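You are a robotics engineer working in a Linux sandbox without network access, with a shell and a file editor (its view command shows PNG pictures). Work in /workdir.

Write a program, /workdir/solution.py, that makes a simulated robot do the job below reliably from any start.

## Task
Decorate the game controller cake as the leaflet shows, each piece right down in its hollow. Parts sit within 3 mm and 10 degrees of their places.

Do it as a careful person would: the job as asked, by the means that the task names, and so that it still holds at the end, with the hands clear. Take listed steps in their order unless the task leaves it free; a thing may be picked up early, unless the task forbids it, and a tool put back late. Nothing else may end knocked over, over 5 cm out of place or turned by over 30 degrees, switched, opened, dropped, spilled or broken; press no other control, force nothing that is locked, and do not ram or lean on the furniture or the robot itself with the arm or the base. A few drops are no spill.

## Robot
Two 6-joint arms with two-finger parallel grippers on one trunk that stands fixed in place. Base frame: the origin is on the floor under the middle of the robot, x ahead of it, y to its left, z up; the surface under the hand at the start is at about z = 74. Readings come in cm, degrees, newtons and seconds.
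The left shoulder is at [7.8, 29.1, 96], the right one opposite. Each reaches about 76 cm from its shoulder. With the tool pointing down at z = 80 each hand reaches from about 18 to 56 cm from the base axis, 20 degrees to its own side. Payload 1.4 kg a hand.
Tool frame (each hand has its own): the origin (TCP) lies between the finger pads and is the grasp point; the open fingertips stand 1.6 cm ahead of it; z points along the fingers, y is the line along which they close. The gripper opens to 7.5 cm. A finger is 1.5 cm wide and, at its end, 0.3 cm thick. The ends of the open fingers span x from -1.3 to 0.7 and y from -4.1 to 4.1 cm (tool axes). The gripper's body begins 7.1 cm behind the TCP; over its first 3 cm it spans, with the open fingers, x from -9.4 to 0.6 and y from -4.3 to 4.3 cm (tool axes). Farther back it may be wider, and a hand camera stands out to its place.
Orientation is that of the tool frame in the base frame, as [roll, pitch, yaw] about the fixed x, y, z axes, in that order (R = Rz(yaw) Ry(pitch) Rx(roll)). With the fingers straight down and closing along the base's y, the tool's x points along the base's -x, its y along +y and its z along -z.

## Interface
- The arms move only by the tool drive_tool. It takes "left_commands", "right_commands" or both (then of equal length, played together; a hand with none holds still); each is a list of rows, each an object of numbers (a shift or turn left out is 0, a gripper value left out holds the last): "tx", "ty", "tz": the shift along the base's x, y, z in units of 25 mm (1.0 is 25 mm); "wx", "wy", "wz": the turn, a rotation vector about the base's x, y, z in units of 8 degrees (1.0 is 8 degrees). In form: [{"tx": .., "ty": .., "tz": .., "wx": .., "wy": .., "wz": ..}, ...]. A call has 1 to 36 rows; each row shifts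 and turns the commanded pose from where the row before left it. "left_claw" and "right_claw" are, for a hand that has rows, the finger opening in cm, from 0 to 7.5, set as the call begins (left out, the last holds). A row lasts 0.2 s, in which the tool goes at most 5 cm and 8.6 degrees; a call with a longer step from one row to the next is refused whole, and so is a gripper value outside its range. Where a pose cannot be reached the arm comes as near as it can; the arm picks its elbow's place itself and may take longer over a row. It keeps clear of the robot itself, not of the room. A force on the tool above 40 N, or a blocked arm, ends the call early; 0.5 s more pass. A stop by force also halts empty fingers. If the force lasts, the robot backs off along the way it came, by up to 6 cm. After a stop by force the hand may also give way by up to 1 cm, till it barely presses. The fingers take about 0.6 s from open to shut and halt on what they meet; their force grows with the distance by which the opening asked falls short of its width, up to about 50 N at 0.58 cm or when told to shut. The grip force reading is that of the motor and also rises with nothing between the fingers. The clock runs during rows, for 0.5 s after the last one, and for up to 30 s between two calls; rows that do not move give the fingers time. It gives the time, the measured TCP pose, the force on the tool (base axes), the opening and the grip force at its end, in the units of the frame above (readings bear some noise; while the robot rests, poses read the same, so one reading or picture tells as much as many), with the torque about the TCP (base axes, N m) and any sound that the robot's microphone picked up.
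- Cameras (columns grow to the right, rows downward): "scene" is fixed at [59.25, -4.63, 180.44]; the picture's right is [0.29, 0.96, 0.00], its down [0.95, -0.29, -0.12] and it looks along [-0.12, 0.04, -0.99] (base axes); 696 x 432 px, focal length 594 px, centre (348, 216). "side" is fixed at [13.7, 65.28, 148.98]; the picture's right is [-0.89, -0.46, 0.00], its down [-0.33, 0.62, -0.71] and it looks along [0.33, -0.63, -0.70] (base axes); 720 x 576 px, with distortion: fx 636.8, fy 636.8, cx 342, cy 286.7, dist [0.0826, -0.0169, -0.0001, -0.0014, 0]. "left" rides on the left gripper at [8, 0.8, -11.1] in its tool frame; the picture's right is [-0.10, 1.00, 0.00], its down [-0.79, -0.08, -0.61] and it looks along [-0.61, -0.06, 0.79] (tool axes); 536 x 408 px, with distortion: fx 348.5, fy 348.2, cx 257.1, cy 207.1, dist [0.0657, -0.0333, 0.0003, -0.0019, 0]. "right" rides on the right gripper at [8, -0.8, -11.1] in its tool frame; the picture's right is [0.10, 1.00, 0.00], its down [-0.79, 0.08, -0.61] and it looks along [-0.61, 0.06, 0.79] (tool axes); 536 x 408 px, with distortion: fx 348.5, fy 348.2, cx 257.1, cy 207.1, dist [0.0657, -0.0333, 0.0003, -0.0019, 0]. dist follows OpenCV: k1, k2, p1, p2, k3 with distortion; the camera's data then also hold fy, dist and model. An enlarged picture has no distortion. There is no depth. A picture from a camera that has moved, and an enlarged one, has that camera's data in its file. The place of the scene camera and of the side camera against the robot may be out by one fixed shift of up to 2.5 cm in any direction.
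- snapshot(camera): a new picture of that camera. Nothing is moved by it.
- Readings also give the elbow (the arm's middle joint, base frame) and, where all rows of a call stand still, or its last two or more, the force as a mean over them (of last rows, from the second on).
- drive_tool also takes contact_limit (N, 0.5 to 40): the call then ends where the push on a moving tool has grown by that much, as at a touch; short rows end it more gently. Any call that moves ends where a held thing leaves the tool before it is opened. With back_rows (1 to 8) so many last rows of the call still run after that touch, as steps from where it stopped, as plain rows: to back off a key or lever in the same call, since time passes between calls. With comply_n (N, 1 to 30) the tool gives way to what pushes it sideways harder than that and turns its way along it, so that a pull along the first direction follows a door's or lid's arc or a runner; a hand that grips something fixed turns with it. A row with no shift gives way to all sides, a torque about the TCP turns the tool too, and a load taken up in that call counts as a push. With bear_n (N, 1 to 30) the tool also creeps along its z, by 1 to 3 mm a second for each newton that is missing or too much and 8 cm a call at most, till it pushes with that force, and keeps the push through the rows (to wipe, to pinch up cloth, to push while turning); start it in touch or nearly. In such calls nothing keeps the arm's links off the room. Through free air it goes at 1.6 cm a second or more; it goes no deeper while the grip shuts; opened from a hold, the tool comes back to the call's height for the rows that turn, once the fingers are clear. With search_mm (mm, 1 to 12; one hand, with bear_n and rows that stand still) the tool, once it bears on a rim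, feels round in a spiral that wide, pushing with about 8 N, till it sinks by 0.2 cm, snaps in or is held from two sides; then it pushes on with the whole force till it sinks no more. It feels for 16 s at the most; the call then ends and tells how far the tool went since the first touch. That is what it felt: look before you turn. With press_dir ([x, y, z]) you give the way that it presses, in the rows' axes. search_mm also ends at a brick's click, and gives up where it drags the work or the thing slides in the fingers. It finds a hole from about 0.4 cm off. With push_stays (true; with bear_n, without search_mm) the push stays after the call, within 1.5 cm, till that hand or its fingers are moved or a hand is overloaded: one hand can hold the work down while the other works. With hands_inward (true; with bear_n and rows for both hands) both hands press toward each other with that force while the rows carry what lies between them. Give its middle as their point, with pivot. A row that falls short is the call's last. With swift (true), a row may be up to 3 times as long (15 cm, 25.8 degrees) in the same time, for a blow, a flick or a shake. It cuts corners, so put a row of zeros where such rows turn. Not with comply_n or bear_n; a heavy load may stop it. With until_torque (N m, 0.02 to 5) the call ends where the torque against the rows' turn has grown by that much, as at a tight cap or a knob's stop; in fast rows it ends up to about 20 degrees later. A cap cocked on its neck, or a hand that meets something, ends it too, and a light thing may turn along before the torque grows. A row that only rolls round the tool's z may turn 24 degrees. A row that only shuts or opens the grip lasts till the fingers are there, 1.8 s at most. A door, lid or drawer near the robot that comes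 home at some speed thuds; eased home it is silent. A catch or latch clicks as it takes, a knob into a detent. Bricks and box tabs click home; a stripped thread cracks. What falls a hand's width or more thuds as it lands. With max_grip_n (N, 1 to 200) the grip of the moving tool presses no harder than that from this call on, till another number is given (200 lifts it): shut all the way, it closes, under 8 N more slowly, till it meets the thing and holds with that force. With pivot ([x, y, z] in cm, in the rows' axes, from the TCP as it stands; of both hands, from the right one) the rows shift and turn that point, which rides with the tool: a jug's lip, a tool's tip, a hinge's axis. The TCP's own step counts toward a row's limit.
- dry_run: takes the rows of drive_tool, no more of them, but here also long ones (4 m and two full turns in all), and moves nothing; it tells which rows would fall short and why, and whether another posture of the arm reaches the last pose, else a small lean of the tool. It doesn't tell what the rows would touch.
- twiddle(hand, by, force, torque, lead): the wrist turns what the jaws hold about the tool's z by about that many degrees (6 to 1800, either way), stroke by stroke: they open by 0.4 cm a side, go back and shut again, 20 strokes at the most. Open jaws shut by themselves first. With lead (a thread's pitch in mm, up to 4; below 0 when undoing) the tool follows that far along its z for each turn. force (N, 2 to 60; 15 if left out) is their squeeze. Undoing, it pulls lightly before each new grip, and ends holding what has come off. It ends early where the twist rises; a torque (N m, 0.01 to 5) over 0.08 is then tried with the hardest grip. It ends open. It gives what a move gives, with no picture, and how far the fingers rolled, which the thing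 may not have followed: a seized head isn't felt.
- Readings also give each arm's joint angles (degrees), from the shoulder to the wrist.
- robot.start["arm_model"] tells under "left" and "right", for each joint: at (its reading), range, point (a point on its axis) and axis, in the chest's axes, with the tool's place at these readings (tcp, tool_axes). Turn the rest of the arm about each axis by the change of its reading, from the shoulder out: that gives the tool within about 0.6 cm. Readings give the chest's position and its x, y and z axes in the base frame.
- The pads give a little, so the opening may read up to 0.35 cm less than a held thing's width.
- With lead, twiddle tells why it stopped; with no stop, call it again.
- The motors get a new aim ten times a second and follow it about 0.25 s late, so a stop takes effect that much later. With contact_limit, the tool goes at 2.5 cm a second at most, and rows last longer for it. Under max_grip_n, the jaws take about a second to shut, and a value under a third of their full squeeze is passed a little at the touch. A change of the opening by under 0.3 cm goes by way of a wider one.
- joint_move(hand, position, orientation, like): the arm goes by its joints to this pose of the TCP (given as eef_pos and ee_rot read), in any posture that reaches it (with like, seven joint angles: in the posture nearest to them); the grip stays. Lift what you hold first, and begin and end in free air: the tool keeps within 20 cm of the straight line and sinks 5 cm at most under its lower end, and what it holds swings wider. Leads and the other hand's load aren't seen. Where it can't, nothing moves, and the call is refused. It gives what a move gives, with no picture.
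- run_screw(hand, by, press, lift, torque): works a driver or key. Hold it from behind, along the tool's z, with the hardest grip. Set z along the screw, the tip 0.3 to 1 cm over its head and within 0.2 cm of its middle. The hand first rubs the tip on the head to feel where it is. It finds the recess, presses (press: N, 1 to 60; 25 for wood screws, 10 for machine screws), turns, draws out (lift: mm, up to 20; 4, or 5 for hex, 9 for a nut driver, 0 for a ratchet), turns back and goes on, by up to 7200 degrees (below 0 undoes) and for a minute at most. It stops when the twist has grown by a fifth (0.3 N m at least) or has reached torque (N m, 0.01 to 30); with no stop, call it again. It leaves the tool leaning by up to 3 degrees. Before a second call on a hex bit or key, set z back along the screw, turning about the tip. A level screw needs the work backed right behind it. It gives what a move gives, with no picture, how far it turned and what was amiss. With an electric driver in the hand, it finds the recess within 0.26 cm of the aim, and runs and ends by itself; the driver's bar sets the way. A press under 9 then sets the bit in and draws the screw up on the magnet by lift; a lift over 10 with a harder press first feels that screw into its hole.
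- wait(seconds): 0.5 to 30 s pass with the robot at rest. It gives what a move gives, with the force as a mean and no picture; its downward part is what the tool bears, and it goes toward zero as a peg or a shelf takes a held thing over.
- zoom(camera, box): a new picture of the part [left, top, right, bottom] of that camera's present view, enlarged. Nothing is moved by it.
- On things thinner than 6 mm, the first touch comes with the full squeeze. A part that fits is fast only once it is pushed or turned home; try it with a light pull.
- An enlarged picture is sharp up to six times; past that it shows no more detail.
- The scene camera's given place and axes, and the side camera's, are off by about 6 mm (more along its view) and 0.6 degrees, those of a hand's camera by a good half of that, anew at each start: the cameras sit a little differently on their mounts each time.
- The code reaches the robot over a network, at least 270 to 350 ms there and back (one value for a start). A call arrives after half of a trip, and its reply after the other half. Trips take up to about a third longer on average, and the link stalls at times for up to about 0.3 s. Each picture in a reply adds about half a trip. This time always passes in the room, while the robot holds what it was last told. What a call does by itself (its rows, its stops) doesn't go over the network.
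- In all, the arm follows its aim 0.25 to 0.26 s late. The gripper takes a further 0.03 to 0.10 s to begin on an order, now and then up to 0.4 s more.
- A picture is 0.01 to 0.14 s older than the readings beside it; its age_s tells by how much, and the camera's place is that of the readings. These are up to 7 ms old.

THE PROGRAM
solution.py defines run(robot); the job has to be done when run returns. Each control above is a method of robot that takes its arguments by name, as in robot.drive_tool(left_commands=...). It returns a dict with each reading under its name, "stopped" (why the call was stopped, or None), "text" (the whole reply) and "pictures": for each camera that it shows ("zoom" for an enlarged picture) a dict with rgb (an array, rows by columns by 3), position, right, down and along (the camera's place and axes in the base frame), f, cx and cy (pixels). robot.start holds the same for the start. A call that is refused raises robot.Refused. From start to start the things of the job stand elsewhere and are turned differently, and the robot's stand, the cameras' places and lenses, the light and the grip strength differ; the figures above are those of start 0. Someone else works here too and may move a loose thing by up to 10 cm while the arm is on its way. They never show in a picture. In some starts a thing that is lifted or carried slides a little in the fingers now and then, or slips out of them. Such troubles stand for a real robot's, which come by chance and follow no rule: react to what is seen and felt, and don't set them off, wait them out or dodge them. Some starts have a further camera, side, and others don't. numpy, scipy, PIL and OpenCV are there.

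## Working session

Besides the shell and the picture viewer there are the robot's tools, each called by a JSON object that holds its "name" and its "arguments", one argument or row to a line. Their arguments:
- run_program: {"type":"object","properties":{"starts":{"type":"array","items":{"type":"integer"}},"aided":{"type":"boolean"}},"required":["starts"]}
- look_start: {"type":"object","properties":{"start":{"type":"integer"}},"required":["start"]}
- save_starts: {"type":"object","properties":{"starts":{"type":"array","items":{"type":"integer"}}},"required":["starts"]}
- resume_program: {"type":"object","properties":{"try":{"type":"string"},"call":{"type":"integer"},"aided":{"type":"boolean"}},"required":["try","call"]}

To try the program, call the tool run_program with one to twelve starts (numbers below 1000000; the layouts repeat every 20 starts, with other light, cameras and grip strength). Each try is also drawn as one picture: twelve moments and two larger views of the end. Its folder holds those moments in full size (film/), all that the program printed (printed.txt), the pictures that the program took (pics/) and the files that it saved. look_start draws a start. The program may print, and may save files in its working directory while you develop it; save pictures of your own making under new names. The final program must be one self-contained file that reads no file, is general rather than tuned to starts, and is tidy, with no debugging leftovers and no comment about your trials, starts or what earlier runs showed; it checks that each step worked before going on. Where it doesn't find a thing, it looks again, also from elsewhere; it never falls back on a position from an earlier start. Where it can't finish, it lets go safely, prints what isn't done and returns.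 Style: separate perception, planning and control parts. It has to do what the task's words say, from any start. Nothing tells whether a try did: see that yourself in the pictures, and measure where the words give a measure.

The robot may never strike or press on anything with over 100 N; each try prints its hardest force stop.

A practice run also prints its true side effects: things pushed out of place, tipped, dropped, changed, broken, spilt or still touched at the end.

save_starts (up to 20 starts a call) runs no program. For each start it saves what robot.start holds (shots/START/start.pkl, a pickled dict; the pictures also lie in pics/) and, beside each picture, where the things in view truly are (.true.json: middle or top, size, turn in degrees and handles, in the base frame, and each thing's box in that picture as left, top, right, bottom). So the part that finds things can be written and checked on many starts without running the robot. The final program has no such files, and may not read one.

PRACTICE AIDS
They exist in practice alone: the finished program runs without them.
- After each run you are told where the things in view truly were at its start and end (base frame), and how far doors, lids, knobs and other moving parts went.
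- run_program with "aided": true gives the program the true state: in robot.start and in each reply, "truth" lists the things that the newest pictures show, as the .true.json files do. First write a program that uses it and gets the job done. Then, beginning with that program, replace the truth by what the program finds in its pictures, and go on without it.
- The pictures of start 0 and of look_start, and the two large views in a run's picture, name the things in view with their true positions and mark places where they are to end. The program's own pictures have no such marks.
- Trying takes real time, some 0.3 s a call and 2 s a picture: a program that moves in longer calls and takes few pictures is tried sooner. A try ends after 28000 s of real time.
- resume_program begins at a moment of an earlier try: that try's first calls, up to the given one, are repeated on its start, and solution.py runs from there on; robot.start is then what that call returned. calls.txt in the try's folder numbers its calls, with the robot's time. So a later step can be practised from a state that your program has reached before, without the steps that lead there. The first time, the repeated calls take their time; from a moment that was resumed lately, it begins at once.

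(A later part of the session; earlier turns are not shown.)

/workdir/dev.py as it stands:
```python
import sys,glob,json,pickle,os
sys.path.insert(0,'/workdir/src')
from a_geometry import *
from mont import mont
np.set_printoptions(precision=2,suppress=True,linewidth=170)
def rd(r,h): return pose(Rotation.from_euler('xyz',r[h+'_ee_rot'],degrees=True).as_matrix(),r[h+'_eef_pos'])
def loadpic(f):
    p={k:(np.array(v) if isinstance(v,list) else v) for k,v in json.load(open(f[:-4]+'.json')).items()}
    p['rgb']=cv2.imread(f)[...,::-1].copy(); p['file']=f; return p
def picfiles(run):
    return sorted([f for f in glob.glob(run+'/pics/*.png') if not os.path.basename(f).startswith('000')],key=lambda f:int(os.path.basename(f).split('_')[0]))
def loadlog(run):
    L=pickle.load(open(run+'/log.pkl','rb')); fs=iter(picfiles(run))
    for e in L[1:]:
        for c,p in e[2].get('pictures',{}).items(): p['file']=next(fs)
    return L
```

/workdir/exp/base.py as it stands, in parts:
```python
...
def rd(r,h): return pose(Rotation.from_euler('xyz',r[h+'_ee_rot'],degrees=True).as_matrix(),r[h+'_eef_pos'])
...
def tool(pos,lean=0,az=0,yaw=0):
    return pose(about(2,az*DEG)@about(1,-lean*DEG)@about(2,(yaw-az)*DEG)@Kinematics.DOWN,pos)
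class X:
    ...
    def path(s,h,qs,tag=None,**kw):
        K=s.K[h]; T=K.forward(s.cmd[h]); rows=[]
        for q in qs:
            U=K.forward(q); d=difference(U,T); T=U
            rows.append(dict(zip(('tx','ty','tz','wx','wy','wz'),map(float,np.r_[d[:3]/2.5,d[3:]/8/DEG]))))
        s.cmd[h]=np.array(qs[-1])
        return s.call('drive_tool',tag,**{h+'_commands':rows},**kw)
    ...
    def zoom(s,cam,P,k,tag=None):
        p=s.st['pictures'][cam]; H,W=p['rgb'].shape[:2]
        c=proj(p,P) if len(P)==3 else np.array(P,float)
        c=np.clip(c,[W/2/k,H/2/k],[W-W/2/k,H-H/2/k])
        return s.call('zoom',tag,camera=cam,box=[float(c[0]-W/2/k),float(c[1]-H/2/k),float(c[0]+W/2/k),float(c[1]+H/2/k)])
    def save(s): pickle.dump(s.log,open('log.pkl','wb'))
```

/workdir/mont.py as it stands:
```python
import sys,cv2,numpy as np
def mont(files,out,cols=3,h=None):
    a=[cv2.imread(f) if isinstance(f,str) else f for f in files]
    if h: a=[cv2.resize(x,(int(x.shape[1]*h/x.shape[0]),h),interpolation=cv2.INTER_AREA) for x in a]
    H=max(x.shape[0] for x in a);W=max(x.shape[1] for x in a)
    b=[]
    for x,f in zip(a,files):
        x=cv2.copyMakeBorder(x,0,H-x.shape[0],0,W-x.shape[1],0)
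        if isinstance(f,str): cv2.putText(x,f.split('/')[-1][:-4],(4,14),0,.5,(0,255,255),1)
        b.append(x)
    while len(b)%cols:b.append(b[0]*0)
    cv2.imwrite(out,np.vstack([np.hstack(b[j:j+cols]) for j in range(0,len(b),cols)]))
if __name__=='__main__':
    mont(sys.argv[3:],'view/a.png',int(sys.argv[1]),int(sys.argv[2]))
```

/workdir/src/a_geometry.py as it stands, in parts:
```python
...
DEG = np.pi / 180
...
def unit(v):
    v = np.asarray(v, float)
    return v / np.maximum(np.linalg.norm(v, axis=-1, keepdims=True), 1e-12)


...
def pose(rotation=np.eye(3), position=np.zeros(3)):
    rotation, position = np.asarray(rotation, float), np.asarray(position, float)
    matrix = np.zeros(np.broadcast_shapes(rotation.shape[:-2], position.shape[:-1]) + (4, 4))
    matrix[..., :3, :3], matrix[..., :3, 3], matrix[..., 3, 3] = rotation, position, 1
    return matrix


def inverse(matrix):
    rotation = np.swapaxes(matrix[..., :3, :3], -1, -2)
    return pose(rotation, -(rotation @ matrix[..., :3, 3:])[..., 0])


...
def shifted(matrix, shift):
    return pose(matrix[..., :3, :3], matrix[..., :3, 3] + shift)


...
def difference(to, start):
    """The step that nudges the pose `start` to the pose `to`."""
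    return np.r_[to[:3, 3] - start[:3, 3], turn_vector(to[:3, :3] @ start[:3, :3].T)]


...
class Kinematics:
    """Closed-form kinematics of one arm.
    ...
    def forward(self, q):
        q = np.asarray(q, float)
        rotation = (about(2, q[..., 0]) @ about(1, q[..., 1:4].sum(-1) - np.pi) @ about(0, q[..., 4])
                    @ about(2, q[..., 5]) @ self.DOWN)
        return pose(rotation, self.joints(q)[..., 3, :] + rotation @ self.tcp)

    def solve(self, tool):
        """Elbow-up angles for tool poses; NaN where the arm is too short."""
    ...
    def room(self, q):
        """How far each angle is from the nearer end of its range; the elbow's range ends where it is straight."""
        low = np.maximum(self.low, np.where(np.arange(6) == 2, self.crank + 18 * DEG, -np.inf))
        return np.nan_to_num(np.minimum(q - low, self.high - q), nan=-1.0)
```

```bash
cd /workdir
cat > exp/e8.py <<'E'

LAG=np.array([[-.35,-1.3,-1.0,-.9,-.65,-.8],[.35,1.7,1.2,1.0,.65,.85]])*DEG
PLAY=np.array([.17,.1,.1,.1,.1,.13])*DEG
class Y(X):
    def __init__(s,robot):
        X.__init__(s,robot); s.lag={h:LAG.copy() for h in s.K}; s.slack={h:np.zeros(6) for h in s.K}
        s.mount={h:inverse(rd(s.st,h))@pose(np.c_[p['right'],p['down'],p['along']],p['position']) for h,p in s.st['pictures'].items() if h in s.K}
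    def to(s,h,T,**kw):
        K=s.K[h]; qt=K.solve(T)
        if K.room(qt).min()<3*DEG: print('unreachable',h,T[:3,3]); return False
        q=s.q(h); d=qt-q; lag=s.lag[h]; side=(d<0).astype(int); I=np.arange(6)
        aim=qt-lag[side,I]; e=difference(K.forward(aim),K.forward(s.cmd[h]))
        n=int(max(np.linalg.norm(e[:3])/3,np.linalg.norm(e[3:])/DEG/6,np.abs(d).max()/DEG/6))+2
        s.path(h,list(np.linspace(s.cmd[h],aim,n+1)[1:])+[aim,aim,qt-lag.mean(0)],**kw)
        q2=s.q(h); big=np.abs(d)>.5*DEG
        lag[side[big],I[big]]+=.35*(q2-qt)[big]
        s.slack[h]=np.clip(s.slack[h]+(q2-q)/PLAY,-1,1)
        return True
    def look(s,h,tag,c=(268,204),k=1):
        s.zoom(h,c,k,dict(tag=tag,side=h,slack=s.slack[h].copy(),opening=s.r[h+'_gripper_width']))
    def viewpoint(s,h,P,dist,lean,yaw,row=85):
        T=tool((0,0,0),lean,yaw,yaw); C=T@s.mount[h]
        ray=C[:3,:3]@unit([0,(row-207)/348.,1])
        return shifted(T,np.array(P)-dist*ray-C[:3,3])
def run(robot):
    x=Y(robot); cake=None
    for t in x.st['truth']:
        if 'controller cake' in t['name']: cake=np.array(t['centre'])+[0,0,3]
    for h,sg in(('left',1),('right',-1)): x.to(h,tool((24,sg*33,104),0,0,0))
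    for h,sg in(('left',1),('right',-1)):
        for i,(P,lean,yaw) in enumerate((((28,32,104),0,8),((38,32,110),17,4),((40,12,112),10,-15),((27,13,103),-3,-12))):
            x.to(h,tool((P[0],sg*P[1],P[2]),lean,sg*yaw,sg*yaw)); x.look(h,'survey')
            if i in(0,3): x.look(h,'fingers',(257,190),1.8)
        az=np.degrees(np.arctan2(cake[1]-sg*30,cake[0]-6))
        for dist,lean,dy in((33,5,sg*30),(30,38,sg*5),(32,18,-sg*35)):
            if x.to(h,x.viewpoint(h,cake,dist,lean,az+dy)): x.look(h,'cake',(257,100),1.4)
        x.to(h,tool((24,sg*33,104),0,0,0))
    x.save()
E
cat src/a_geometry.py exp/base.py exp/e8.py > solution.py
```

```text
(no output)
```

{"name": "run_program", "arguments": {
  "starts": [9,22],
  "aided": true
}}

```text
start 9: the program ran to its end; ended at 26 s after 20 calls; force stops 0; side effects: none; picture: runs/011_start9/film.png
truly, at the start (base frame, cm): controller cake middle [40.4, 13.5, 77.0], turned 172.0 degrees; pink sugar button middle [46.0, -5.7, 75.0], turned 5.0 degrees; green sugar button middle [52.2, -20.1, 75.9], turned -171.0 degrees; yellow sugar button middle [63.1, -23.5, 75.0], turned 86.0 degrees; orange sugar button middle [53.3, -23.8, 75.9], turned -111.0 degrees; sugar cross middle [63.7, 46.7, 74.9], turned -35.0 degrees; sugar bar middle [47.9, 47.7, 75.9], turned -47.0 degrees; chocolate thumb stick middle [56.7, 51.4, 76.4], turned -128.0 degrees; sugar bar middle [46.0, 29.9, 75.4], turned -56.0 degrees; chocolate thumb stick middle [34.7, 35.1, 76.4], turned -145.0 degrees; red sugar button middle [46.5, -20.5, 75.9], turned 90.0 degrees; stick board middle [51.5, 39.5, 75.4], turned -90.0 degrees; button board middle [51.5, -16.5, 74.5], turned -90.0 degrees
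truly, at the end (base frame, cm): controller cake middle [40.4, 13.5, 77.0], turned 172.0 degrees; pink sugar button middle [46.0, -5.7, 75.0], turned 5.0 degrees; green sugar button middle [52.2, -20.1, 75.9], turned -171.0 degrees; yellow sugar button middle [63.1, -23.5, 75.0], turned 86.0 degrees; orange sugar button middle [53.3, -23.8, 75.9], turned -111.0 degrees; sugar cross middle [63.7, 46.7, 74.9], turned -35.0 degrees; sugar bar middle [47.9, 47.7, 75.9], turned -47.0 degrees; chocolate thumb stick middle [56.7, 51.4, 76.4], turned -128.0 degrees; sugar bar middle [46.0, 29.9, 75.4], turned -56.0 degrees; chocolate thumb stick middle [34.7, 35.1, 76.4], turned -145.0 degrees; red sugar button middle [46.5, -20.5, 75.9], turned 90.0 degrees; button board middle [51.5, -16.5, 74.5], turned -90.0 degrees; stick board middle [51.5, 39.5, 75.4], turned -90.0 degrees; cake leaflet middle [76.8, 10.5, 87.3], turned -86.0 degrees
unreachable left [ 24.  33. 104.]
unreachable right [ 24. -33. 104.]
unreachable left [ 28.  32. 104.]
unreachable left [ 38.  32. 110.]
unreachable left [ 40.  12. 112.]
unreachable left [ 27.  13. 103.]
unreachable left [ 24.  33. 104.]
unreachable right [ 28. -32. 104.]
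unreachable right [ 38. -32. 110.]
unreachable right [ 40. -12. 112.]
unreachable right [ 27. -13. 103.]
unreachable right [36.66 11.81 99.92]
unreachable right [40.1   5.62 97.68]
unreachable right [ 24. -33. 104.]

start 22: the program ran to its end; ended at 16 s after 16 calls; force stops 0; side effects: none; picture: runs/011_start22/film.png
truly, at the start (base frame, cm): controller cake middle [52.8, -1.9, 77.0], turned -88.0 degrees; pink sugar button middle [48.4, -21.5, 75.0], turned -162.0 degrees; green sugar button middle [37.9, 0.4, 75.0], turned -95.0 degrees; yellow sugar button middle [42.5, -25.8, 75.9], turned -133.0 degrees; orange sugar button middle [53.3, -44.1, 75.0], turned -149.0 degrees; sugar cross middle [42.6, 37.1, 74.9], turned 36.0 degrees; sugar bar middle [43.0, 25.9, 75.9], turned -161.0 degrees; chocolate thumb stick middle [62.5, 29.3, 76.4], turned 79.0 degrees; sugar bar middle [53.7, 18.7, 75.9], turned 111.0 degrees; chocolate thumb stick middle [62.5, 18.2, 76.4], turned 135.0 degrees; red sugar button middle [46.5, -35.5, 75.9], turned 90.0 degrees; button board middle [51.5, -31.5, 74.5], turned -90.0 degrees; folded blue t-shirt middle [49.2, 72.1, 77.1], turned -89.0 degrees; stick board middle [51.5, 24.5, 75.4], turned -90.0 degrees; folded navy t-shirt middle [49.5, 72.5, 75.0], turned -91.0 degrees
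truly, at the end (base frame, cm): controller cake middle [52.8, -1.9, 77.0], turned -88.0 degrees; pink sugar button middle [48.4, -21.5, 75.0], turned -162.0 degrees; green sugar button middle [37.9, 0.4, 75.0], turned -95.0 degrees; yellow sugar button middle [42.5, -25.8, 75.9], turned -133.0 degrees; orange sugar button middle [53.3, -44.1, 75.0], turned -149.0 degrees; sugar cross middle [42.6, 37.1, 74.9], turned 36.0 degrees; sugar bar middle [43.0, 25.9, 75.9], turned -161.0 degrees; chocolate thumb stick middle [62.5, 29.3, 76.4], turned 79.0 degrees; sugar bar middle [53.7, 18.7, 75.9], turned 111.0 degrees; chocolate thumb stick middle [62.5, 18.2, 76.4], turned 135.0 degrees; stick board middle [51.5, 24.5, 75.4], turned -90.0 degrees; button board middle [51.5, -31.5, 74.5], turned -90.0 degrees; red sugar button middle [46.5, -35.5, 75.9], turned 90.0 degrees; cake leaflet middle [77.8, -3.6, 87.3], turned -86.0 degrees
unreachable left [ 24.  33. 104.]
unreachable right [ 24. -33. 104.]
unreachable left [ 28.  32. 104.]
unreachable left [ 38.  32. 110.]
unreachable left [ 40.  12. 112.]
unreachable left [ 27.  13. 103.]
unreachable left [ 48.72  -1.35 100.06]
unreachable left [50.2   5.58 97.81]
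unreachable left [ 24.  33. 104.]
unreachable right [ 28. -32. 104.]
unreachable right [ 38. -32. 110.]
unreachable right [ 40. -12. 112.]
unreachable right [ 27. -13. 103.]
unreachable right [48.71 -2.19 99.95]
unreachable right [49.76 -9.17 97.71]
unreachable right [ 24. -33. 104.]
```

```bash
cd /workdir && cat > t6.py <<'E'
from dev import *
exec(open('exp/base.py').read())
st=pickle.load(open('shots/0/start.pkl','rb'))
K=Kinematics(st['arm_model']['left'],np.array(st['chest position']))
print(K.low/DEG,K.high/DEG)
for lean in (-30,-15,0,15,30,45):
    print('lean',lean,' r=',*['%7d'%r for r in range(15,72,5)])
    for z in (112,106,100,94,88,82,76):
        o=[]
        for r in range(15,72,5):
            q=K.solve(tool((6+r,30,z),lean)); o.append('%3d/%3d'%((q[2]-K.crank)/DEG,q[3]/DEG) if K.room(q).min()>0 else '   -   ')
        if any('/' in a for a in o): print('     z%4d'%z,*o)
E
python t6.py
```

```text
[-173.  -88.    2.  -88.  -88. -118.] [148. 118. 175.  88.  88. 118.]
lean -30  r=      15      20      25      30      35      40      45      50      55      60      65      70
     z  94  99/ 84  86/ 87    -       -       -       -       -       -       -       -       -       -   
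     z  88 107/ 71  93/ 75  77/ 81    -       -       -       -       -       -       -       -       -   
     z  82 111/ 57  97/ 63  81/ 71  62/ 79    -       -       -       -       -       -       -       -   
     z  76 112/ 45  98/ 53  82/ 61  63/ 71  37/ 85    -       -       -       -       -       -       -   
lean -15  r=      15      20      25      30      35      40      45      50      55      60      65      70
     z  94 106/ 76  95/ 77  81/ 80  65/ 85    -       -       -       -       -       -       -       -   
     z  88 116/ 62 104/ 63  90/ 67  75/ 72  55/ 80    -       -       -       -       -       -       -   
     z  82 122/ 46 110/ 50  96/ 55  80/ 61  62/ 69  35/ 82    -       -       -       -       -       -   
     z  76 125/ 30 112/ 36  99/ 43  83/ 51  65/ 60  40/ 73    -       -       -       -       -       -   
lean 0  r=      15      20      25      30      35      40      45      50      55      60      65      70
     z 100 100/ 82  92/ 80  81/ 80  67/ 82  50/ 87    -       -       -       -       -       -       -   
     z  94 114/ 68 105/ 66  94/ 66  81/ 68  65/ 73  44/ 80    -       -       -       -       -       -   
     z  88 125/ 53 115/ 51 104/ 52  91/ 55  76/ 60  57/ 67  28/ 80    -       -       -       -       -   
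     z  82 134/ 35 123/ 36 111/ 38  97/ 42  82/ 48  64/ 56  40/ 67    -       -       -       -       -   
     z  76 139/ 15 127/ 19 115/ 24 101/ 30  86/ 37  68/ 46  45/ 57    -       -       -       -       -   
lean 15  r=      15      20      25      30      35      40      45      50      55      60      65      70
     z 106  91/ 86  85/ 82  77/ 79  66/ 79  52/ 82    -       -       -       -       -       -       -   
     z 100 107/ 74 101/ 69  93/ 66  83/ 65  71/ 67  54/ 71  30/ 80    -       -       -       -       -   
     z  94 122/ 61 115/ 55 107/ 52  96/ 52  84/ 53  69/ 57  50/ 63    -       -       -       -       -   
     z  88 135/ 46 127/ 40 117/ 37 107/ 38  94/ 40  80/ 44  62/ 50  37/ 61    -       -       -       -   
     z  82 146/ 27 136/ 22 126/ 21 114/ 23 101/ 27  86/ 32  69/ 39  48/ 49    -       -       -       -   
     z  76 153/  0 142/  1 130/  4 118/  9 105/ 14  90/ 21  73/ 29  52/ 39    -       -       -       -   
lean 30  r=      15      20      25      30      35      40      45      50      55      60      65      70
     z 112  80/ 87  77/ 82  72/ 78  64/ 76  53/ 76  36/ 80    -       -       -       -       -       -   
     z 106  99/ 76  96/ 70  91/ 65  83/ 62  73/ 61  61/ 62  43/ 67    -       -       -       -       -   
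     z 100 115/ 66 112/ 58 106/ 52  99/ 48  89/ 47  77/ 48  62/ 51  42/ 58    -       -       -       -   
     z  94 130/ 55 126/ 45 120/ 38 112/ 34 102/ 33  90/ 35  76/ 38  58/ 43  33/ 54    -       -       -   
     z  88 144/ 42 139/ 29 131/ 22 122/ 19 111/ 19  99/ 21  85/ 25  69/ 31  47/ 40    -       -       -   
     z  82 157/ 23 150/  8 140/  3 130/  2 118/  4 105/  8  91/ 13  75/ 20  55/ 29  23/ 44    -       -   
     z  76    -    157/-21 146/-19 134/-15 122/-10 109/ -4  94/  2  78/ 10  59/ 19  29/ 34    -       -   
lean 45  r=      15      20      25      30      35      40      45      50      55      60      65      70
     z 112  91/ 75  90/ 68  87/ 61  82/ 57  75/ 54  65/ 53  52/ 55  31/ 61    -       -       -       -   
     z 106 108/ 66 107/ 57 105/ 50  99/ 44  92/ 41  83/ 39  71/ 40  56/ 43  34/ 51    -       -       -   
     z 100 124/ 58 123/ 47 120/ 38 114/ 31 106/ 27  97/ 26  85/ 26  72/ 29  54/ 35  26/ 46    -       -   
     z  94 139/ 51 137/ 36 133/ 24 127/ 17 118/ 13 108/ 12  96/ 13  83/ 16  66/ 21  45/ 30    -       -   
     z  88 152/ 43 151/ 21 145/  7 137/  0 128/ -3 117/ -2 104/  0  91/  3  75/  9  55/ 18  23/ 33    -   
     z  82    -       -    155/-18 145/-22 134/-21 122/-18 109/-13  95/ -7  79/  0  60/  7  33/ 21    -   
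     z  76    -       -    159/-55 148/-47 136/-40 124/-33 111/-26  97/-18  81/-10  62/  0  35/ 12    -   
```

```bash
cd /workdir
python - <<'E'
s=open('/workdir/exp/e8.py').read()
i=s.index('def run(robot)')
s=s[:i]+'''def run(robot):
    x=Y(robot); cake=None
    for t in x.st['truth']:
        if 'controller cake' in t['name']: cake=np.array(t['centre'])+[0,0,3]
    def polar(sg,r,az,z,lean,yaw): return tool((6+r*np.cos(az*DEG),sg*(30+r*np.sin(az*DEG)),z),lean,sg*yaw,sg*yaw)
    for h,sg in(('left',1),('right',-1)): x.to(h,polar(sg,18,5,98,5,5))
    for h,sg in(('left',1),('right',-1)):
        for i,a in enumerate(((24,8,98,0,8),(33,6,104,18,6),(37,-32,103,18,-15),(28,-42,98,0,-15))):
            x.to(h,polar(sg,*a)); x.look(h,'survey')
            if i in(0,3): x.look(h,'fingers',(257,190),1.8)
        az=np.degrees(np.arctan2(cake[1]-sg*30,cake[0]-6)); K=x.K[h]
        for dy,l0 in((sg*30,10),(sg*3,45),(-sg*30,20)):
            C=[(abs(lean-l0)+abs(d-30)+abs(e-dy)*.5,x.viewpoint(h,cake,d,lean,az+e)) for lean in range(0,50,5) for d in range(28,46,3) for e in(dy,dy/2,0)]
            C=[c for c in C if K.room(K.solve(c[1])).min()>6*DEG and K.solve(c[1])[2]>55*DEG and c[1][2,3]>91]
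            if C and x.to(h,min(C,key=lambda c:c[0])[1]): x.look(h,'cake',(257,100),1.4)
        x.to(h,polar(sg,18,5,98,5,5))
    x.save()
'''
open('/workdir/exp/e8.py','w').write(s)
E
cat src/a_geometry.py exp/base.py exp/e8.py > solution.py
```

```text
(no output)
```

{"name": "run_program", "arguments": {
  "starts": [9,22],
  "aided": true
}}

```text
start 9: the program ran to its end; ended at 69 s after 36 calls; force stops 0; side effects: none; picture: runs/012_start9/film.png
truly, at the start (base frame, cm): controller cake middle [40.4, 13.5, 77.0], turned 172.0 degrees; pink sugar button middle [46.0, -5.7, 75.0], turned 5.0 degrees; green sugar button middle [52.2, -20.1, 75.9], turned -171.0 degrees; yellow sugar button middle [63.1, -23.5, 75.0], turned 86.0 degrees; orange sugar button middle [53.3, -23.8, 75.9], turned -111.0 degrees; sugar cross middle [63.7, 46.7, 74.9], turned -35.0 degrees; sugar bar middle [47.9, 47.7, 75.9], turned -47.0 degrees; chocolate thumb stick middle [56.7, 51.4, 76.4], turned -128.0 degrees; sugar bar middle [46.0, 29.9, 75.4], turned -56.0 degrees; chocolate thumb stick middle [34.7, 35.1, 76.4], turned -145.0 degrees; red sugar button middle [46.5, -20.5, 75.9], turned 90.0 degrees; stick board middle [51.5, 39.5, 75.4], turned -90.0 degrees; button board middle [51.5, -16.5, 74.5], turned -90.0 degrees
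truly, at the end (base frame, cm): controller cake middle [40.4, 13.5, 77.0], turned 172.0 degrees; pink sugar button middle [46.0, -5.7, 75.0], turned 5.0 degrees; green sugar button middle [52.2, -20.1, 75.9], turned -171.0 degrees; yellow sugar button middle [63.1, -23.5, 75.0], turned 86.0 degrees; orange sugar button middle [53.3, -23.8, 75.9], turned -111.0 degrees; sugar cross middle [63.7, 46.7, 74.9], turned -35.0 degrees; sugar bar middle [47.9, 47.7, 75.9], turned -47.0 degrees; chocolate thumb stick middle [56.7, 51.4, 76.4], turned -128.0 degrees; sugar bar middle [46.0, 29.9, 75.4], turned -56.0 degrees; chocolate thumb stick middle [34.7, 35.1, 76.4], turned -145.0 degrees; red sugar button middle [46.5, -20.5, 75.9], turned 90.0 degrees; stick board middle [51.5, 39.5, 75.4], turned -90.0 degrees; button board middle [51.5, -16.5, 74.5], turned -90.0 degrees

start 22: the program ran to its end; ended at 65 s after 36 calls; force stops 0; side effects: none; picture: runs/012_start22/film.png
truly, at the start (base frame, cm): controller cake middle [52.8, -1.9, 77.0], turned -88.0 degrees; pink sugar button middle [48.4, -21.5, 75.0], turned -162.0 degrees; green sugar button middle [37.9, 0.4, 75.0], turned -95.0 degrees; yellow sugar button middle [42.5, -25.8, 75.9], turned -133.0 degrees; orange sugar button middle [53.3, -44.1, 75.0], turned -149.0 degrees; sugar cross middle [42.6, 37.1, 74.9], turned 36.0 degrees; sugar bar middle [43.0, 25.9, 75.9], turned -161.0 degrees; chocolate thumb stick middle [62.5, 29.3, 76.4], turned 79.0 degrees; sugar bar middle [53.7, 18.7, 75.9], turned 111.0 degrees; chocolate thumb stick middle [62.5, 18.2, 76.4], turned 135.0 degrees; red sugar button middle [46.5, -35.5, 75.9], turned 90.0 degrees; button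 board middle [51.5, -31.5, 74.5], turned -90.0 degrees; folded blue t-shirt middle [49.2, 72.1, 77.1], turned -89.0 degrees; stick board middle [51.5, 24.5, 75.4], turned -90.0 degrees; folded navy t-shirt middle [49.5, 72.5, 75.0], turned -91.0 degrees
truly, at the end (base frame, cm): controller cake middle [52.8, -1.9, 77.0], turned -88.0 degrees; pink sugar button middle [48.4, -21.5, 75.0], turned -162.0 degrees; green sugar button middle [37.9, 0.4, 75.0], turned -95.0 degrees; yellow sugar button middle [42.5, -25.8, 75.9], turned -133.0 degrees; orange sugar button middle [53.3, -44.1, 75.0], turned -149.0 degrees; sugar cross middle [42.6, 37.1, 74.9], turned 36.0 degrees; sugar bar middle [43.0, 25.9, 75.9], turned -161.0 degrees; chocolate thumb stick middle [62.5, 29.3, 76.4], turned 79.0 degrees; sugar bar middle [53.7, 18.7, 75.9], turned 111.0 degrees; chocolate thumb stick middle [62.5, 18.2, 76.4], turned 135.0 degrees; red sugar button middle [46.5, -35.5, 75.9], turned 90.0 degrees; button board middle [51.5, -31.5, 74.5], turned -90.0 degrees; stick board middle [51.5, 24.5, 75.4], turned -90.0 degrees
```

```bash
cd /workdir && python -c "
from dev import *
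f=picfiles('runs/012_start22')
mont([cv2.imread(x)[::-1,::-1].copy() for x in f],'view/a.png',5,290)
"
```

```text
(no output)
```

View /workdir/view/a.png

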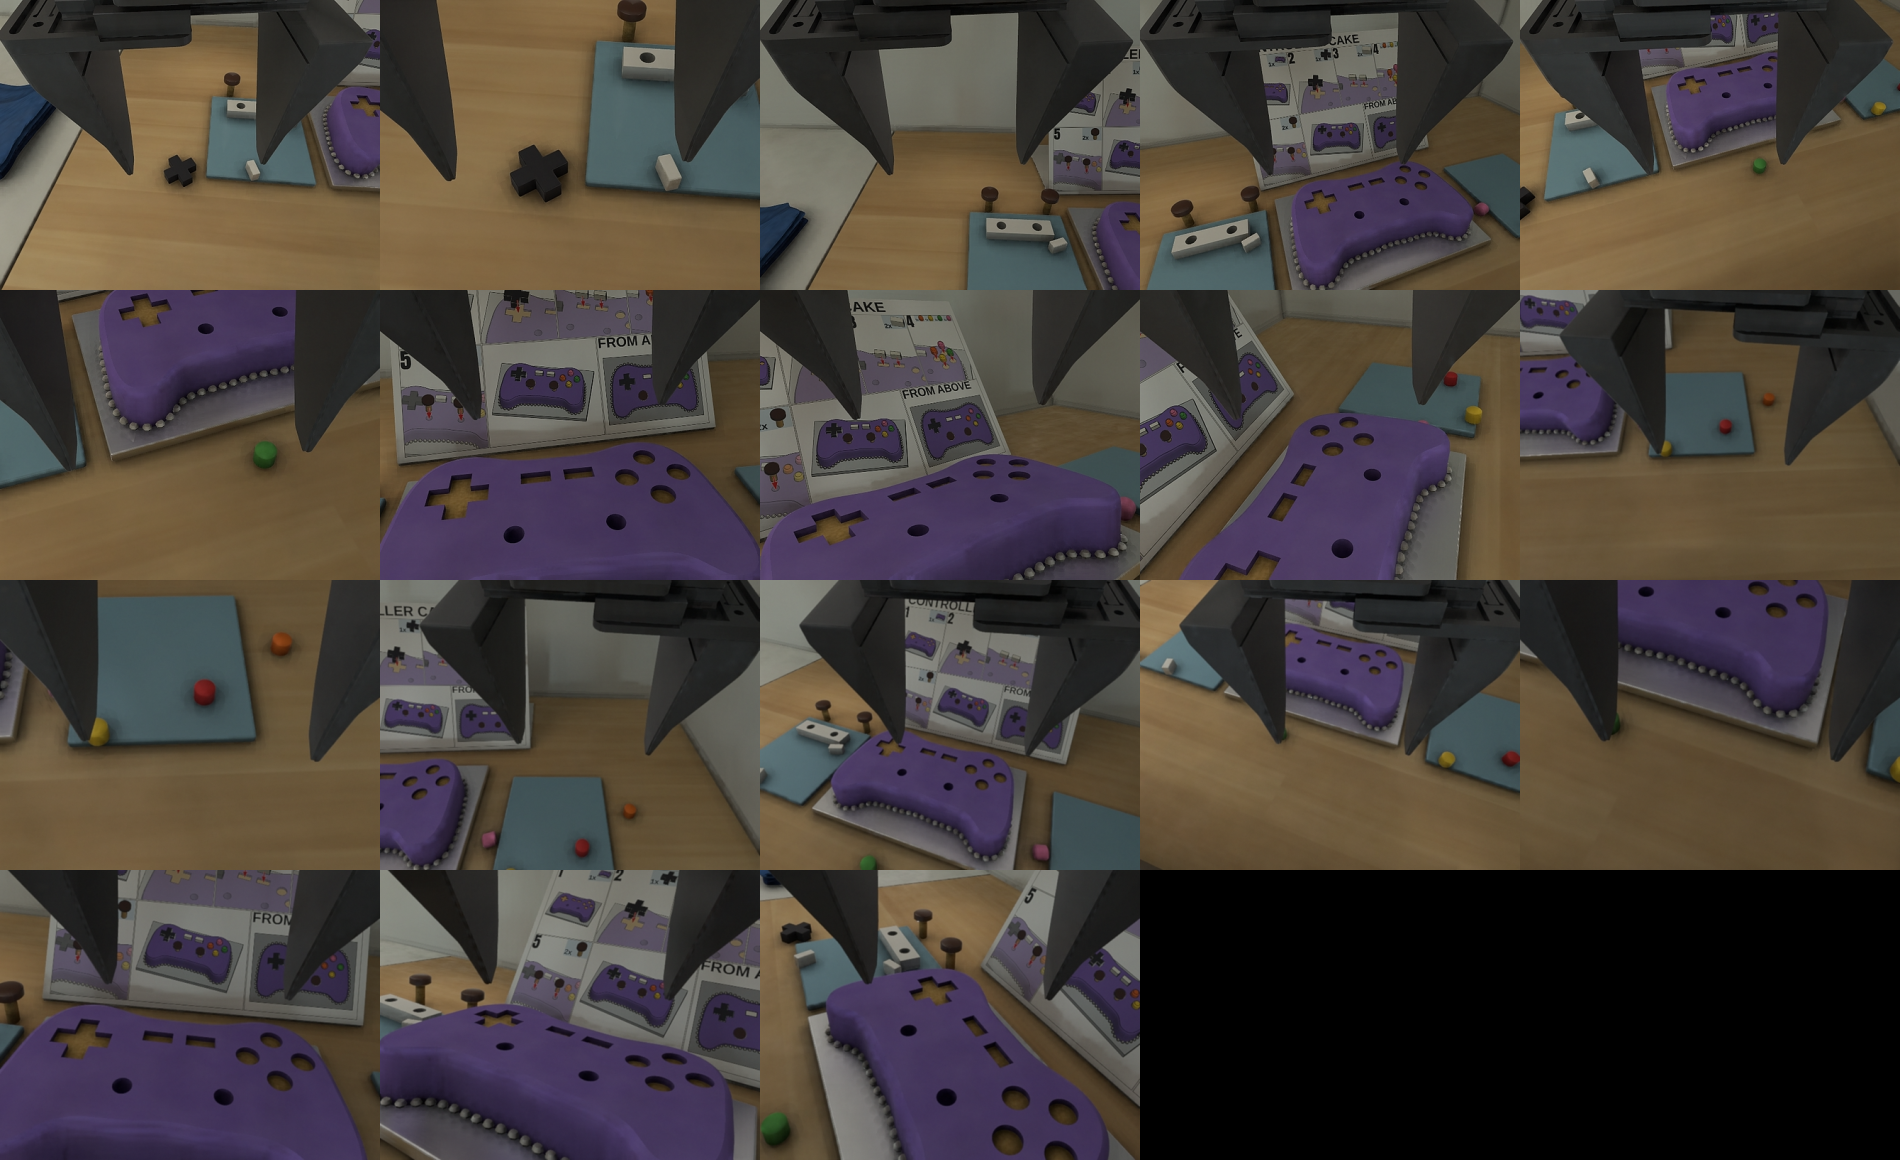

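```bash
cd /workdir && sed -i 's/((24,8,98,0,8),(33,6,104,18,6),(37,-32,103,18,-15),(28,-42,98,0,-15))/((25,8,99,5,8),(33,4,103,15,4),(37,-32,102,15,-15),(29,-42,99,5,-15))/' exp/e8.py && cat src/a_geometry.py exp/base.py exp/e8.py > solution.py
```

```text
(no output)
```

{"name": "run_program", "arguments": {
  "starts": [23,24,33,35,37,39,20],
  "aided": true
}}

```text
start 23: the program ran to its end; ended at 67 s after 36 calls; force stops 0; side effects: none; picture: runs/013_start23/film.png
truly, at the start (base frame, cm): controller cake middle [46.6, 4.4, 77.0], turned -178.0 degrees; pink sugar button middle [52.2, -11.6, 75.9], turned 118.0 degrees; green sugar button middle [38.0, -10.5, 75.0], turned -31.0 degrees; yellow sugar button middle [55.4, -26.8, 75.0], turned 63.0 degrees; orange sugar button middle [60.1, -26.4, 75.0], turned -31.0 degrees; sugar cross middle [53.4, 53.0, 74.9], turned -43.0 degrees; sugar bar middle [44.7, 49.4, 74.9], turned -8.0 degrees; chocolate thumb stick middle [36.1, 30.5, 76.4], turned 93.0 degrees; sugar bar middle [36.4, 19.6, 74.9], turned 62.0 degrees; chocolate thumb stick middle [62.3, 21.7, 76.4], turned 30.0 degrees; red sugar button middle [46.5, -20.5, 75.9], turned 90.0 degrees; button board middle [51.5, -16.5, 74.5], turned -90.0 degrees; stick board middle [51.5, 34.6, 75.4], turned -88.0 degrees
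truly, at the end (base frame, cm): controller cake middle [46.6, 4.4, 77.0], turned -178.0 degrees; pink sugar button middle [52.2, -11.6, 75.9], turned 118.0 degrees; green sugar button middle [38.0, -10.5, 75.0], turned -31.0 degrees; yellow sugar button middle [55.4, -26.8, 75.0], turned 63.0 degrees; orange sugar button middle [60.1, -26.4, 75.0], turned -31.0 degrees; sugar cross middle [53.4, 53.0, 74.9], turned -43.0 degrees; sugar bar middle [44.7, 49.4, 74.9], turned -8.0 degrees; chocolate thumb stick middle [36.1, 30.5, 76.4], turned 93.0 degrees; sugar bar middle [36.4, 19.6, 74.9], turned 62.0 degrees; chocolate thumb stick middle [62.3, 21.7, 76.4], turned 30.0 degrees; red sugar button middle [46.5, -20.5, 75.9], turned 90.0 degrees; stick board middle [51.5, 34.6, 75.4], turned -88.0 degrees; button board middle [51.5, -16.5, 74.5], turned -90.0 degrees

start 24: the program ran to its end; ended at 64 s after 36 calls; force stops 0; side effects: none; picture: runs/013_start24/film.png
truly, at the start (base frame, cm): controller cake middle [45.6, -9.5, 77.0], turned 172.0 degrees; pink sugar button middle [55.6, -47.2, 75.0], turned -1.0 degrees; green sugar button middle [44.7, -26.5, 75.0], turned 146.0 degrees; yellow sugar button middle [60.1, -26.1, 75.0], turned -56.0 degrees; orange sugar button middle [53.2, -25.4, 75.0], turned 87.0 degrees; sugar cross middle [45.2, 31.7, 74.9], turned -59.0 degrees; sugar bar middle [40.4, 24.8, 74.9], turned 40.0 degrees; chocolate thumb stick middle [54.3, 19.9, 77.4], turned -142.0 degrees; sugar bar middle [50.6, 26.0, 75.9], turned 180.0 degrees; chocolate thumb stick middle [58.5, 12.4, 77.4], turned -149.0 degrees; red sugar button middle [46.5, -40.5, 75.9], turned 90.0 degrees; button board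 middle [51.5, -36.5, 74.5], turned -90.0 degrees; folded blue t-shirt middle [49.2, 67.1, 77.1], turned -89.0 degrees; folded navy t-shirt middle [49.5, 67.5, 75.0], turned -91.0 degrees; stick board middle [51.5, 19.5, 75.4], turned -90.0 degrees
truly, at the end (base frame, cm): controller cake middle [45.6, -9.5, 77.0], turned 172.0 degrees; pink sugar button middle [55.6, -47.2, 75.0], turned -1.0 degrees; green sugar button middle [44.7, -26.5, 75.0], turned 146.0 degrees; yellow sugar button middle [60.1, -26.1, 75.0], turned -56.0 degrees; orange sugar button middle [53.2, -25.4, 75.0], turned 87.0 degrees; sugar cross middle [45.2, 31.7, 74.9], turned -59.0 degrees; sugar bar middle [40.4, 24.8, 74.9], turned 40.0 degrees; chocolate thumb stick middle [54.3, 19.9, 77.4], turned -142.0 degrees; sugar bar middle [50.6, 26.0, 75.9], turned 180.0 degrees; chocolate thumb stick middle [58.5, 12.4, 77.4], turned -149.0 degrees; red sugar button middle [46.5, -40.5, 75.9], turned 90.0 degrees; button board middle [51.5, -36.5, 74.5], turned -90.0 degrees; stick board middle [51.5, 19.5, 75.4], turned -90.0 degrees

start 33: the program ran to its end; ended at 65 s after 36 calls; force stops 0; side effects: none; picture: runs/013_start33/film.png
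truly, at the start (base frame, cm): controller cake middle [42.0, -7.0, 77.0], turned 14.0 degrees; pink sugar button middle [58.0, -31.9, 75.9], turned -9.0 degrees; green sugar button middle [66.5, -38.4, 75.0], turned 77.0 degrees; yellow sugar button middle [58.0, -44.5, 75.0], turned -172.0 degrees; orange sugar button middle [41.1, -29.3, 75.0], turned 93.0 degrees; sugar cross middle [67.5, 37.5, 75.4], turned -97.0 degrees; sugar bar middle [50.8, 13.3, 74.9], turned -174.0 degrees; chocolate thumb stick middle [45.3, 11.6, 76.4], turned 115.0 degrees; sugar bar middle [41.7, 34.1, 74.9], turned -171.0 degrees; chocolate thumb stick middle [39.4, 28.5, 76.4], turned 53.0 degrees; red sugar button middle [48.0, -35.7, 75.9], turned 91.0 degrees; button board middle [52.9, -31.6, 74.5], turned -89.0 degrees; folded blue t-shirt middle [49.2, 72.1, 77.1], turned -89.0 degrees; stick board middle [58.5, 25.9, 75.4], turned -84.0 degrees; folded navy t-shirt middle [49.5, 72.5, 75.0], turned -91.0 degrees
truly, at the end (base frame, cm): controller cake middle [42.0, -7.0, 77.0], turned 14.0 degrees; pink sugar button middle [58.0, -31.9, 75.9], turned -9.0 degrees; green sugar button middle [66.5, -38.4, 75.0], turned 77.0 degrees; yellow sugar button middle [58.0, -44.5, 75.0], turned -172.0 degrees; orange sugar button middle [41.1, -29.3, 75.0], turned 93.0 degrees; sugar cross middle [67.5, 37.5, 75.4], turned -97.0 degrees; sugar bar middle [50.8, 13.3, 74.9], turned -174.0 degrees; chocolate thumb stick middle [45.3, 11.6, 76.4], turned 115.0 degrees; sugar bar middle [41.7, 34.1, 74.9], turned -171.0 degrees; chocolate thumb stick middle [39.4, 28.5, 76.4], turned 53.0 degrees; red sugar button middle [48.0, -35.7, 75.9], turned 91.0 degrees; button board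 middle [52.9, -31.6, 74.5], turned -89.0 degrees; stick board middle [58.5, 25.9, 75.4], turned -84.0 degrees

start 35: the program ran to its end; ended at 64 s after 36 calls; force stops 0; side effects: none; picture: runs/013_start35/film.png
truly, at the start (base frame, cm): controller cake middle [52.2, 0.2, 77.0], turned -88.0 degrees; pink sugar button middle [51.0, -32.2, 75.9], turned 156.0 degrees; green sugar button middle [48.9, -26.3, 75.9], turned 137.0 degrees; yellow sugar button middle [37.2, 6.2, 75.0], turned 179.0 degrees; orange sugar button middle [52.5, -21.4, 75.9], turned 164.0 degrees; sugar cross middle [43.7, 39.4, 74.9], turned 75.0 degrees; sugar bar middle [35.4, 21.1, 74.9], turned -15.0 degrees; chocolate thumb stick middle [36.7, 31.8, 76.4], turned -130.0 degrees; sugar bar middle [55.4, 37.6, 75.3], turned 71.0 degrees; chocolate thumb stick middle [64.0, 29.5, 75.2], turned 44.0 degrees; red sugar button middle [47.4, -30.6, 75.9], turned 87.0 degrees; button board middle [52.6, -26.8, 74.5], turned -93.0 degrees; stick board middle [52.1, 27.9, 75.4], turned -92.0 degrees
truly, at the end (base frame, cm): controller cake middle [52.2, 0.2, 77.0], turned -88.0 degrees; pink sugar button middle [51.0, -32.2, 75.9], turned 156.0 degrees; green sugar button middle [48.9, -26.3, 75.9], turned 137.0 degrees; yellow sugar button middle [37.2, 6.2, 75.0], turned 179.0 degrees; orange sugar button middle [52.5, -21.4, 75.9], turned 164.0 degrees; sugar cross middle [43.7, 39.4, 74.9], turned 75.0 degrees; sugar bar middle [35.4, 21.1, 74.9], turned -15.0 degrees; chocolate thumb stick middle [36.7, 31.8, 76.4], turned -130.0 degrees; sugar bar middle [55.4, 37.6, 75.3], turned 71.0 degrees; chocolate thumb stick middle [64.0, 29.5,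 75.2], turned 44.0 degrees; red sugar button middle [47.4, -30.6, 75.9], turned 87.0 degrees; stick board middle [52.1, 27.9, 75.4], turned -92.0 degrees; button board middle [52.6, -26.8, 74.5], turned -93.0 degrees

start 37: the program ran to its end; ended at 65 s after 36 calls; force stops 0; side effects: none; picture: runs/013_start37/film.png
truly, at the start (base frame, cm): controller cake middle [51.5, 6.5, 77.0], turned -90.0 degrees; pink sugar button middle [38.6, -15.8, 75.0], turned 159.0 degrees; green sugar button middle [64.7, -3.3, 75.0], turned -143.0 degrees; yellow sugar button middle [37.7, 1.0, 75.0], turned 128.0 degrees; orange sugar button middle [56.5, -35.4, 75.0], turned 104.0 degrees; sugar cross middle [43.2, 35.5, 75.9], turned 6.0 degrees; sugar bar middle [38.2, 23.4, 74.9], turned 55.0 degrees; chocolate thumb stick middle [53.8, 35.4, 77.4], turned 173.0 degrees; sugar bar middle [62.5, 37.3, 74.6], turned -120.0 degrees; chocolate thumb stick middle [51.1, 45.6, 76.4], turned 59.0 degrees; red sugar button middle [48.8, -25.1, 75.9], turned 91.0 degrees; stick board middle [51.3, 34.9, 75.4], turned -95.0 degrees; button board middle [53.7, -21.0, 74.5], turned -89.0 degrees
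truly, at the end (base frame, cm): controller cake middle [51.5, 6.5, 77.0], turned -90.0 degrees; pink sugar button middle [38.6, -15.8, 75.0], turned 159.0 degrees; green sugar button middle [64.7, -3.3, 75.0], turned -143.0 degrees; yellow sugar button middle [37.7, 1.0, 75.0], turned 128.0 degrees; orange sugar button middle [56.5, -35.4, 75.0], turned 104.0 degrees; sugar cross middle [43.2, 35.5, 75.9], turned 6.0 degrees; sugar bar middle [38.2, 23.4, 74.9], turned 55.0 degrees; chocolate thumb stick middle [53.8, 35.4, 77.4], turned 173.0 degrees; sugar bar middle [62.5, 37.3, 74.6], turned -120.0 degrees; chocolate thumb stick middle [51.1, 45.6, 76.4], turned 59.0 degrees; red sugar button middle [48.8, -25.1, 75.9], turned 91.0 degrees; stick board middle [51.3, 34.9, 75.4], turned -95.0 degrees; button board middle [53.7, -21.0, 74.5], turned -89.0 degrees

start 39: the program ran to its end; ended at 64 s after 36 calls; force stops 0; side effects: none; picture: runs/013_start39/film.png
truly, at the start (base frame, cm): controller cake middle [51.5, 11.5, 77.0], turned -90.0 degrees; pink sugar button middle [40.0, -10.7, 75.0], turned 13.0 degrees; green sugar button middle [56.1, -28.7, 74.9], turned 105.0 degrees; yellow sugar button middle [51.9, -15.7, 75.9], turned -161.0 degrees; orange sugar button middle [44.0, -7.4, 75.0], turned -175.0 degrees; sugar cross middle [51.9, 42.3, 75.9], turned 175.0 degrees; sugar bar middle [64.8, 41.4, 74.9], turned 11.0 degrees; chocolate thumb stick middle [35.8, 21.8, 76.4], turned 18.0 degrees; sugar bar middle [41.1, 38.3, 75.4], turned 167.0 degrees; chocolate thumb stick middle [43.3, 51.6, 76.4], turned -125.0 degrees; red sugar button middle [47.5, -21.8, 75.9], turned 94.0 degrees; stick board middle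 [51.9, 39.1, 75.4], turned -92.0 degrees; button board middle [52.2, -17.4, 74.5], turned -86.0 degrees
truly, at the end (base frame, cm): controller cake middle [51.5, 11.5, 77.0], turned -90.0 degrees; pink sugar button middle [40.0, -10.7, 75.0], turned 13.0 degrees; green sugar button middle [56.1, -28.7, 74.9], turned 105.0 degrees; yellow sugar button middle [51.9, -15.7, 75.9], turned -161.0 degrees; orange sugar button middle [44.0, -7.4, 75.0], turned -175.0 degrees; sugar cross middle [51.9, 42.3, 75.9], turned 175.0 degrees; sugar bar middle [64.8, 41.4, 74.9], turned 11.0 degrees; chocolate thumb stick middle [35.8, 21.8, 76.4], turned 18.0 degrees; sugar bar middle [41.1, 38.3, 75.4], turned 167.0 degrees; chocolate thumb stick middle [43.3, 51.6, 76.4], turned -125.0 degrees; red sugar button middle [47.5, -21.8, 75.9], turned 94.0 degrees; stick board middle [51.9, 39.1, 75.4], turned -92.0 degrees; button board middle [52.2, -17.4, 74.5], turned -86.0 degrees

start 20: the program ran to its end; ended at 64 s after 36 calls; force stops 0; side effects: none; picture: runs/013_start20/film.png
truly, at the start (base frame, cm): controller cake middle [52.2, 2.0, 77.0], turned -88.0 degrees; pink sugar button middle [48.4, -15.7, 75.0], turned -161.0 degrees; green sugar button middle [63.9, -20.9, 75.0], turned -156.0 degrees; yellow sugar button middle [58.1, -36.9, 75.0], turned 139.0 degrees; orange sugar button middle [37.9, -26.6, 75.0], turned 19.0 degrees; sugar cross middle [44.3, 38.8, 75.9], turned -108.0 degrees; sugar bar middle [38.4, 26.1, 74.9], turned 84.0 degrees; chocolate thumb stick middle [50.8, 26.9, 77.4], turned -21.0 degrees; sugar bar middle [36.5, 30.6, 74.9], turned -129.0 degrees; chocolate thumb stick middle [36.3, 15.3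, 76.4], turned 73.0 degrees; red sugar button middle [46.5, -30.5, 75.9], turned 90.0 degrees; button board middle [51.5, -26.5, 74.5], turned -90.0 degrees; stick board middle [52.4, 30.8, 75.4], turned -90.0 degrees
truly, at the end (base frame, cm): controller cake middle [52.2, 2.0, 77.0], turned -88.0 degrees; pink sugar button middle [48.4, -15.7, 75.0], turned -161.0 degrees; green sugar button middle [63.9, -20.9, 75.0], turned -156.0 degrees; yellow sugar button middle [58.1, -36.9, 75.0], turned 139.0 degrees; orange sugar button middle [37.9, -26.6, 75.0], turned 19.0 degrees; sugar cross middle [44.3, 38.8, 75.9], turned -108.0 degrees; sugar bar middle [38.4, 26.1, 74.9], turned 84.0 degrees; chocolate thumb stick middle [50.8, 26.9, 77.4], turned -21.0 degrees; sugar bar middle [36.5, 30.6, 74.9], turned -129.0 degrees; chocolate thumb stick middle [36.3, 15.3, 76.4], turned 73.0 degrees; red sugar button middle [46.5, -30.5, 75.9], turned 90.0 degrees; button board middle [51.5, -26.5, 74.5], turned -90.0 degrees; stick board middle [52.4, 30.8, 75.4], turned -90.0 degrees
```

```bash
cd /workdir && python -c "
from dev import *
a=[]
for s in (23,24,33,35,37,39,20):
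    f=picfiles('runs/013_start%d'%s); a+=[f[i] for i in (0,2,3,9,11,12)]
mont([cv2.imread(x)[::-1,::-1].copy() for x in a],'view/a.png',6,240)
"
```

```text
(no output)
```

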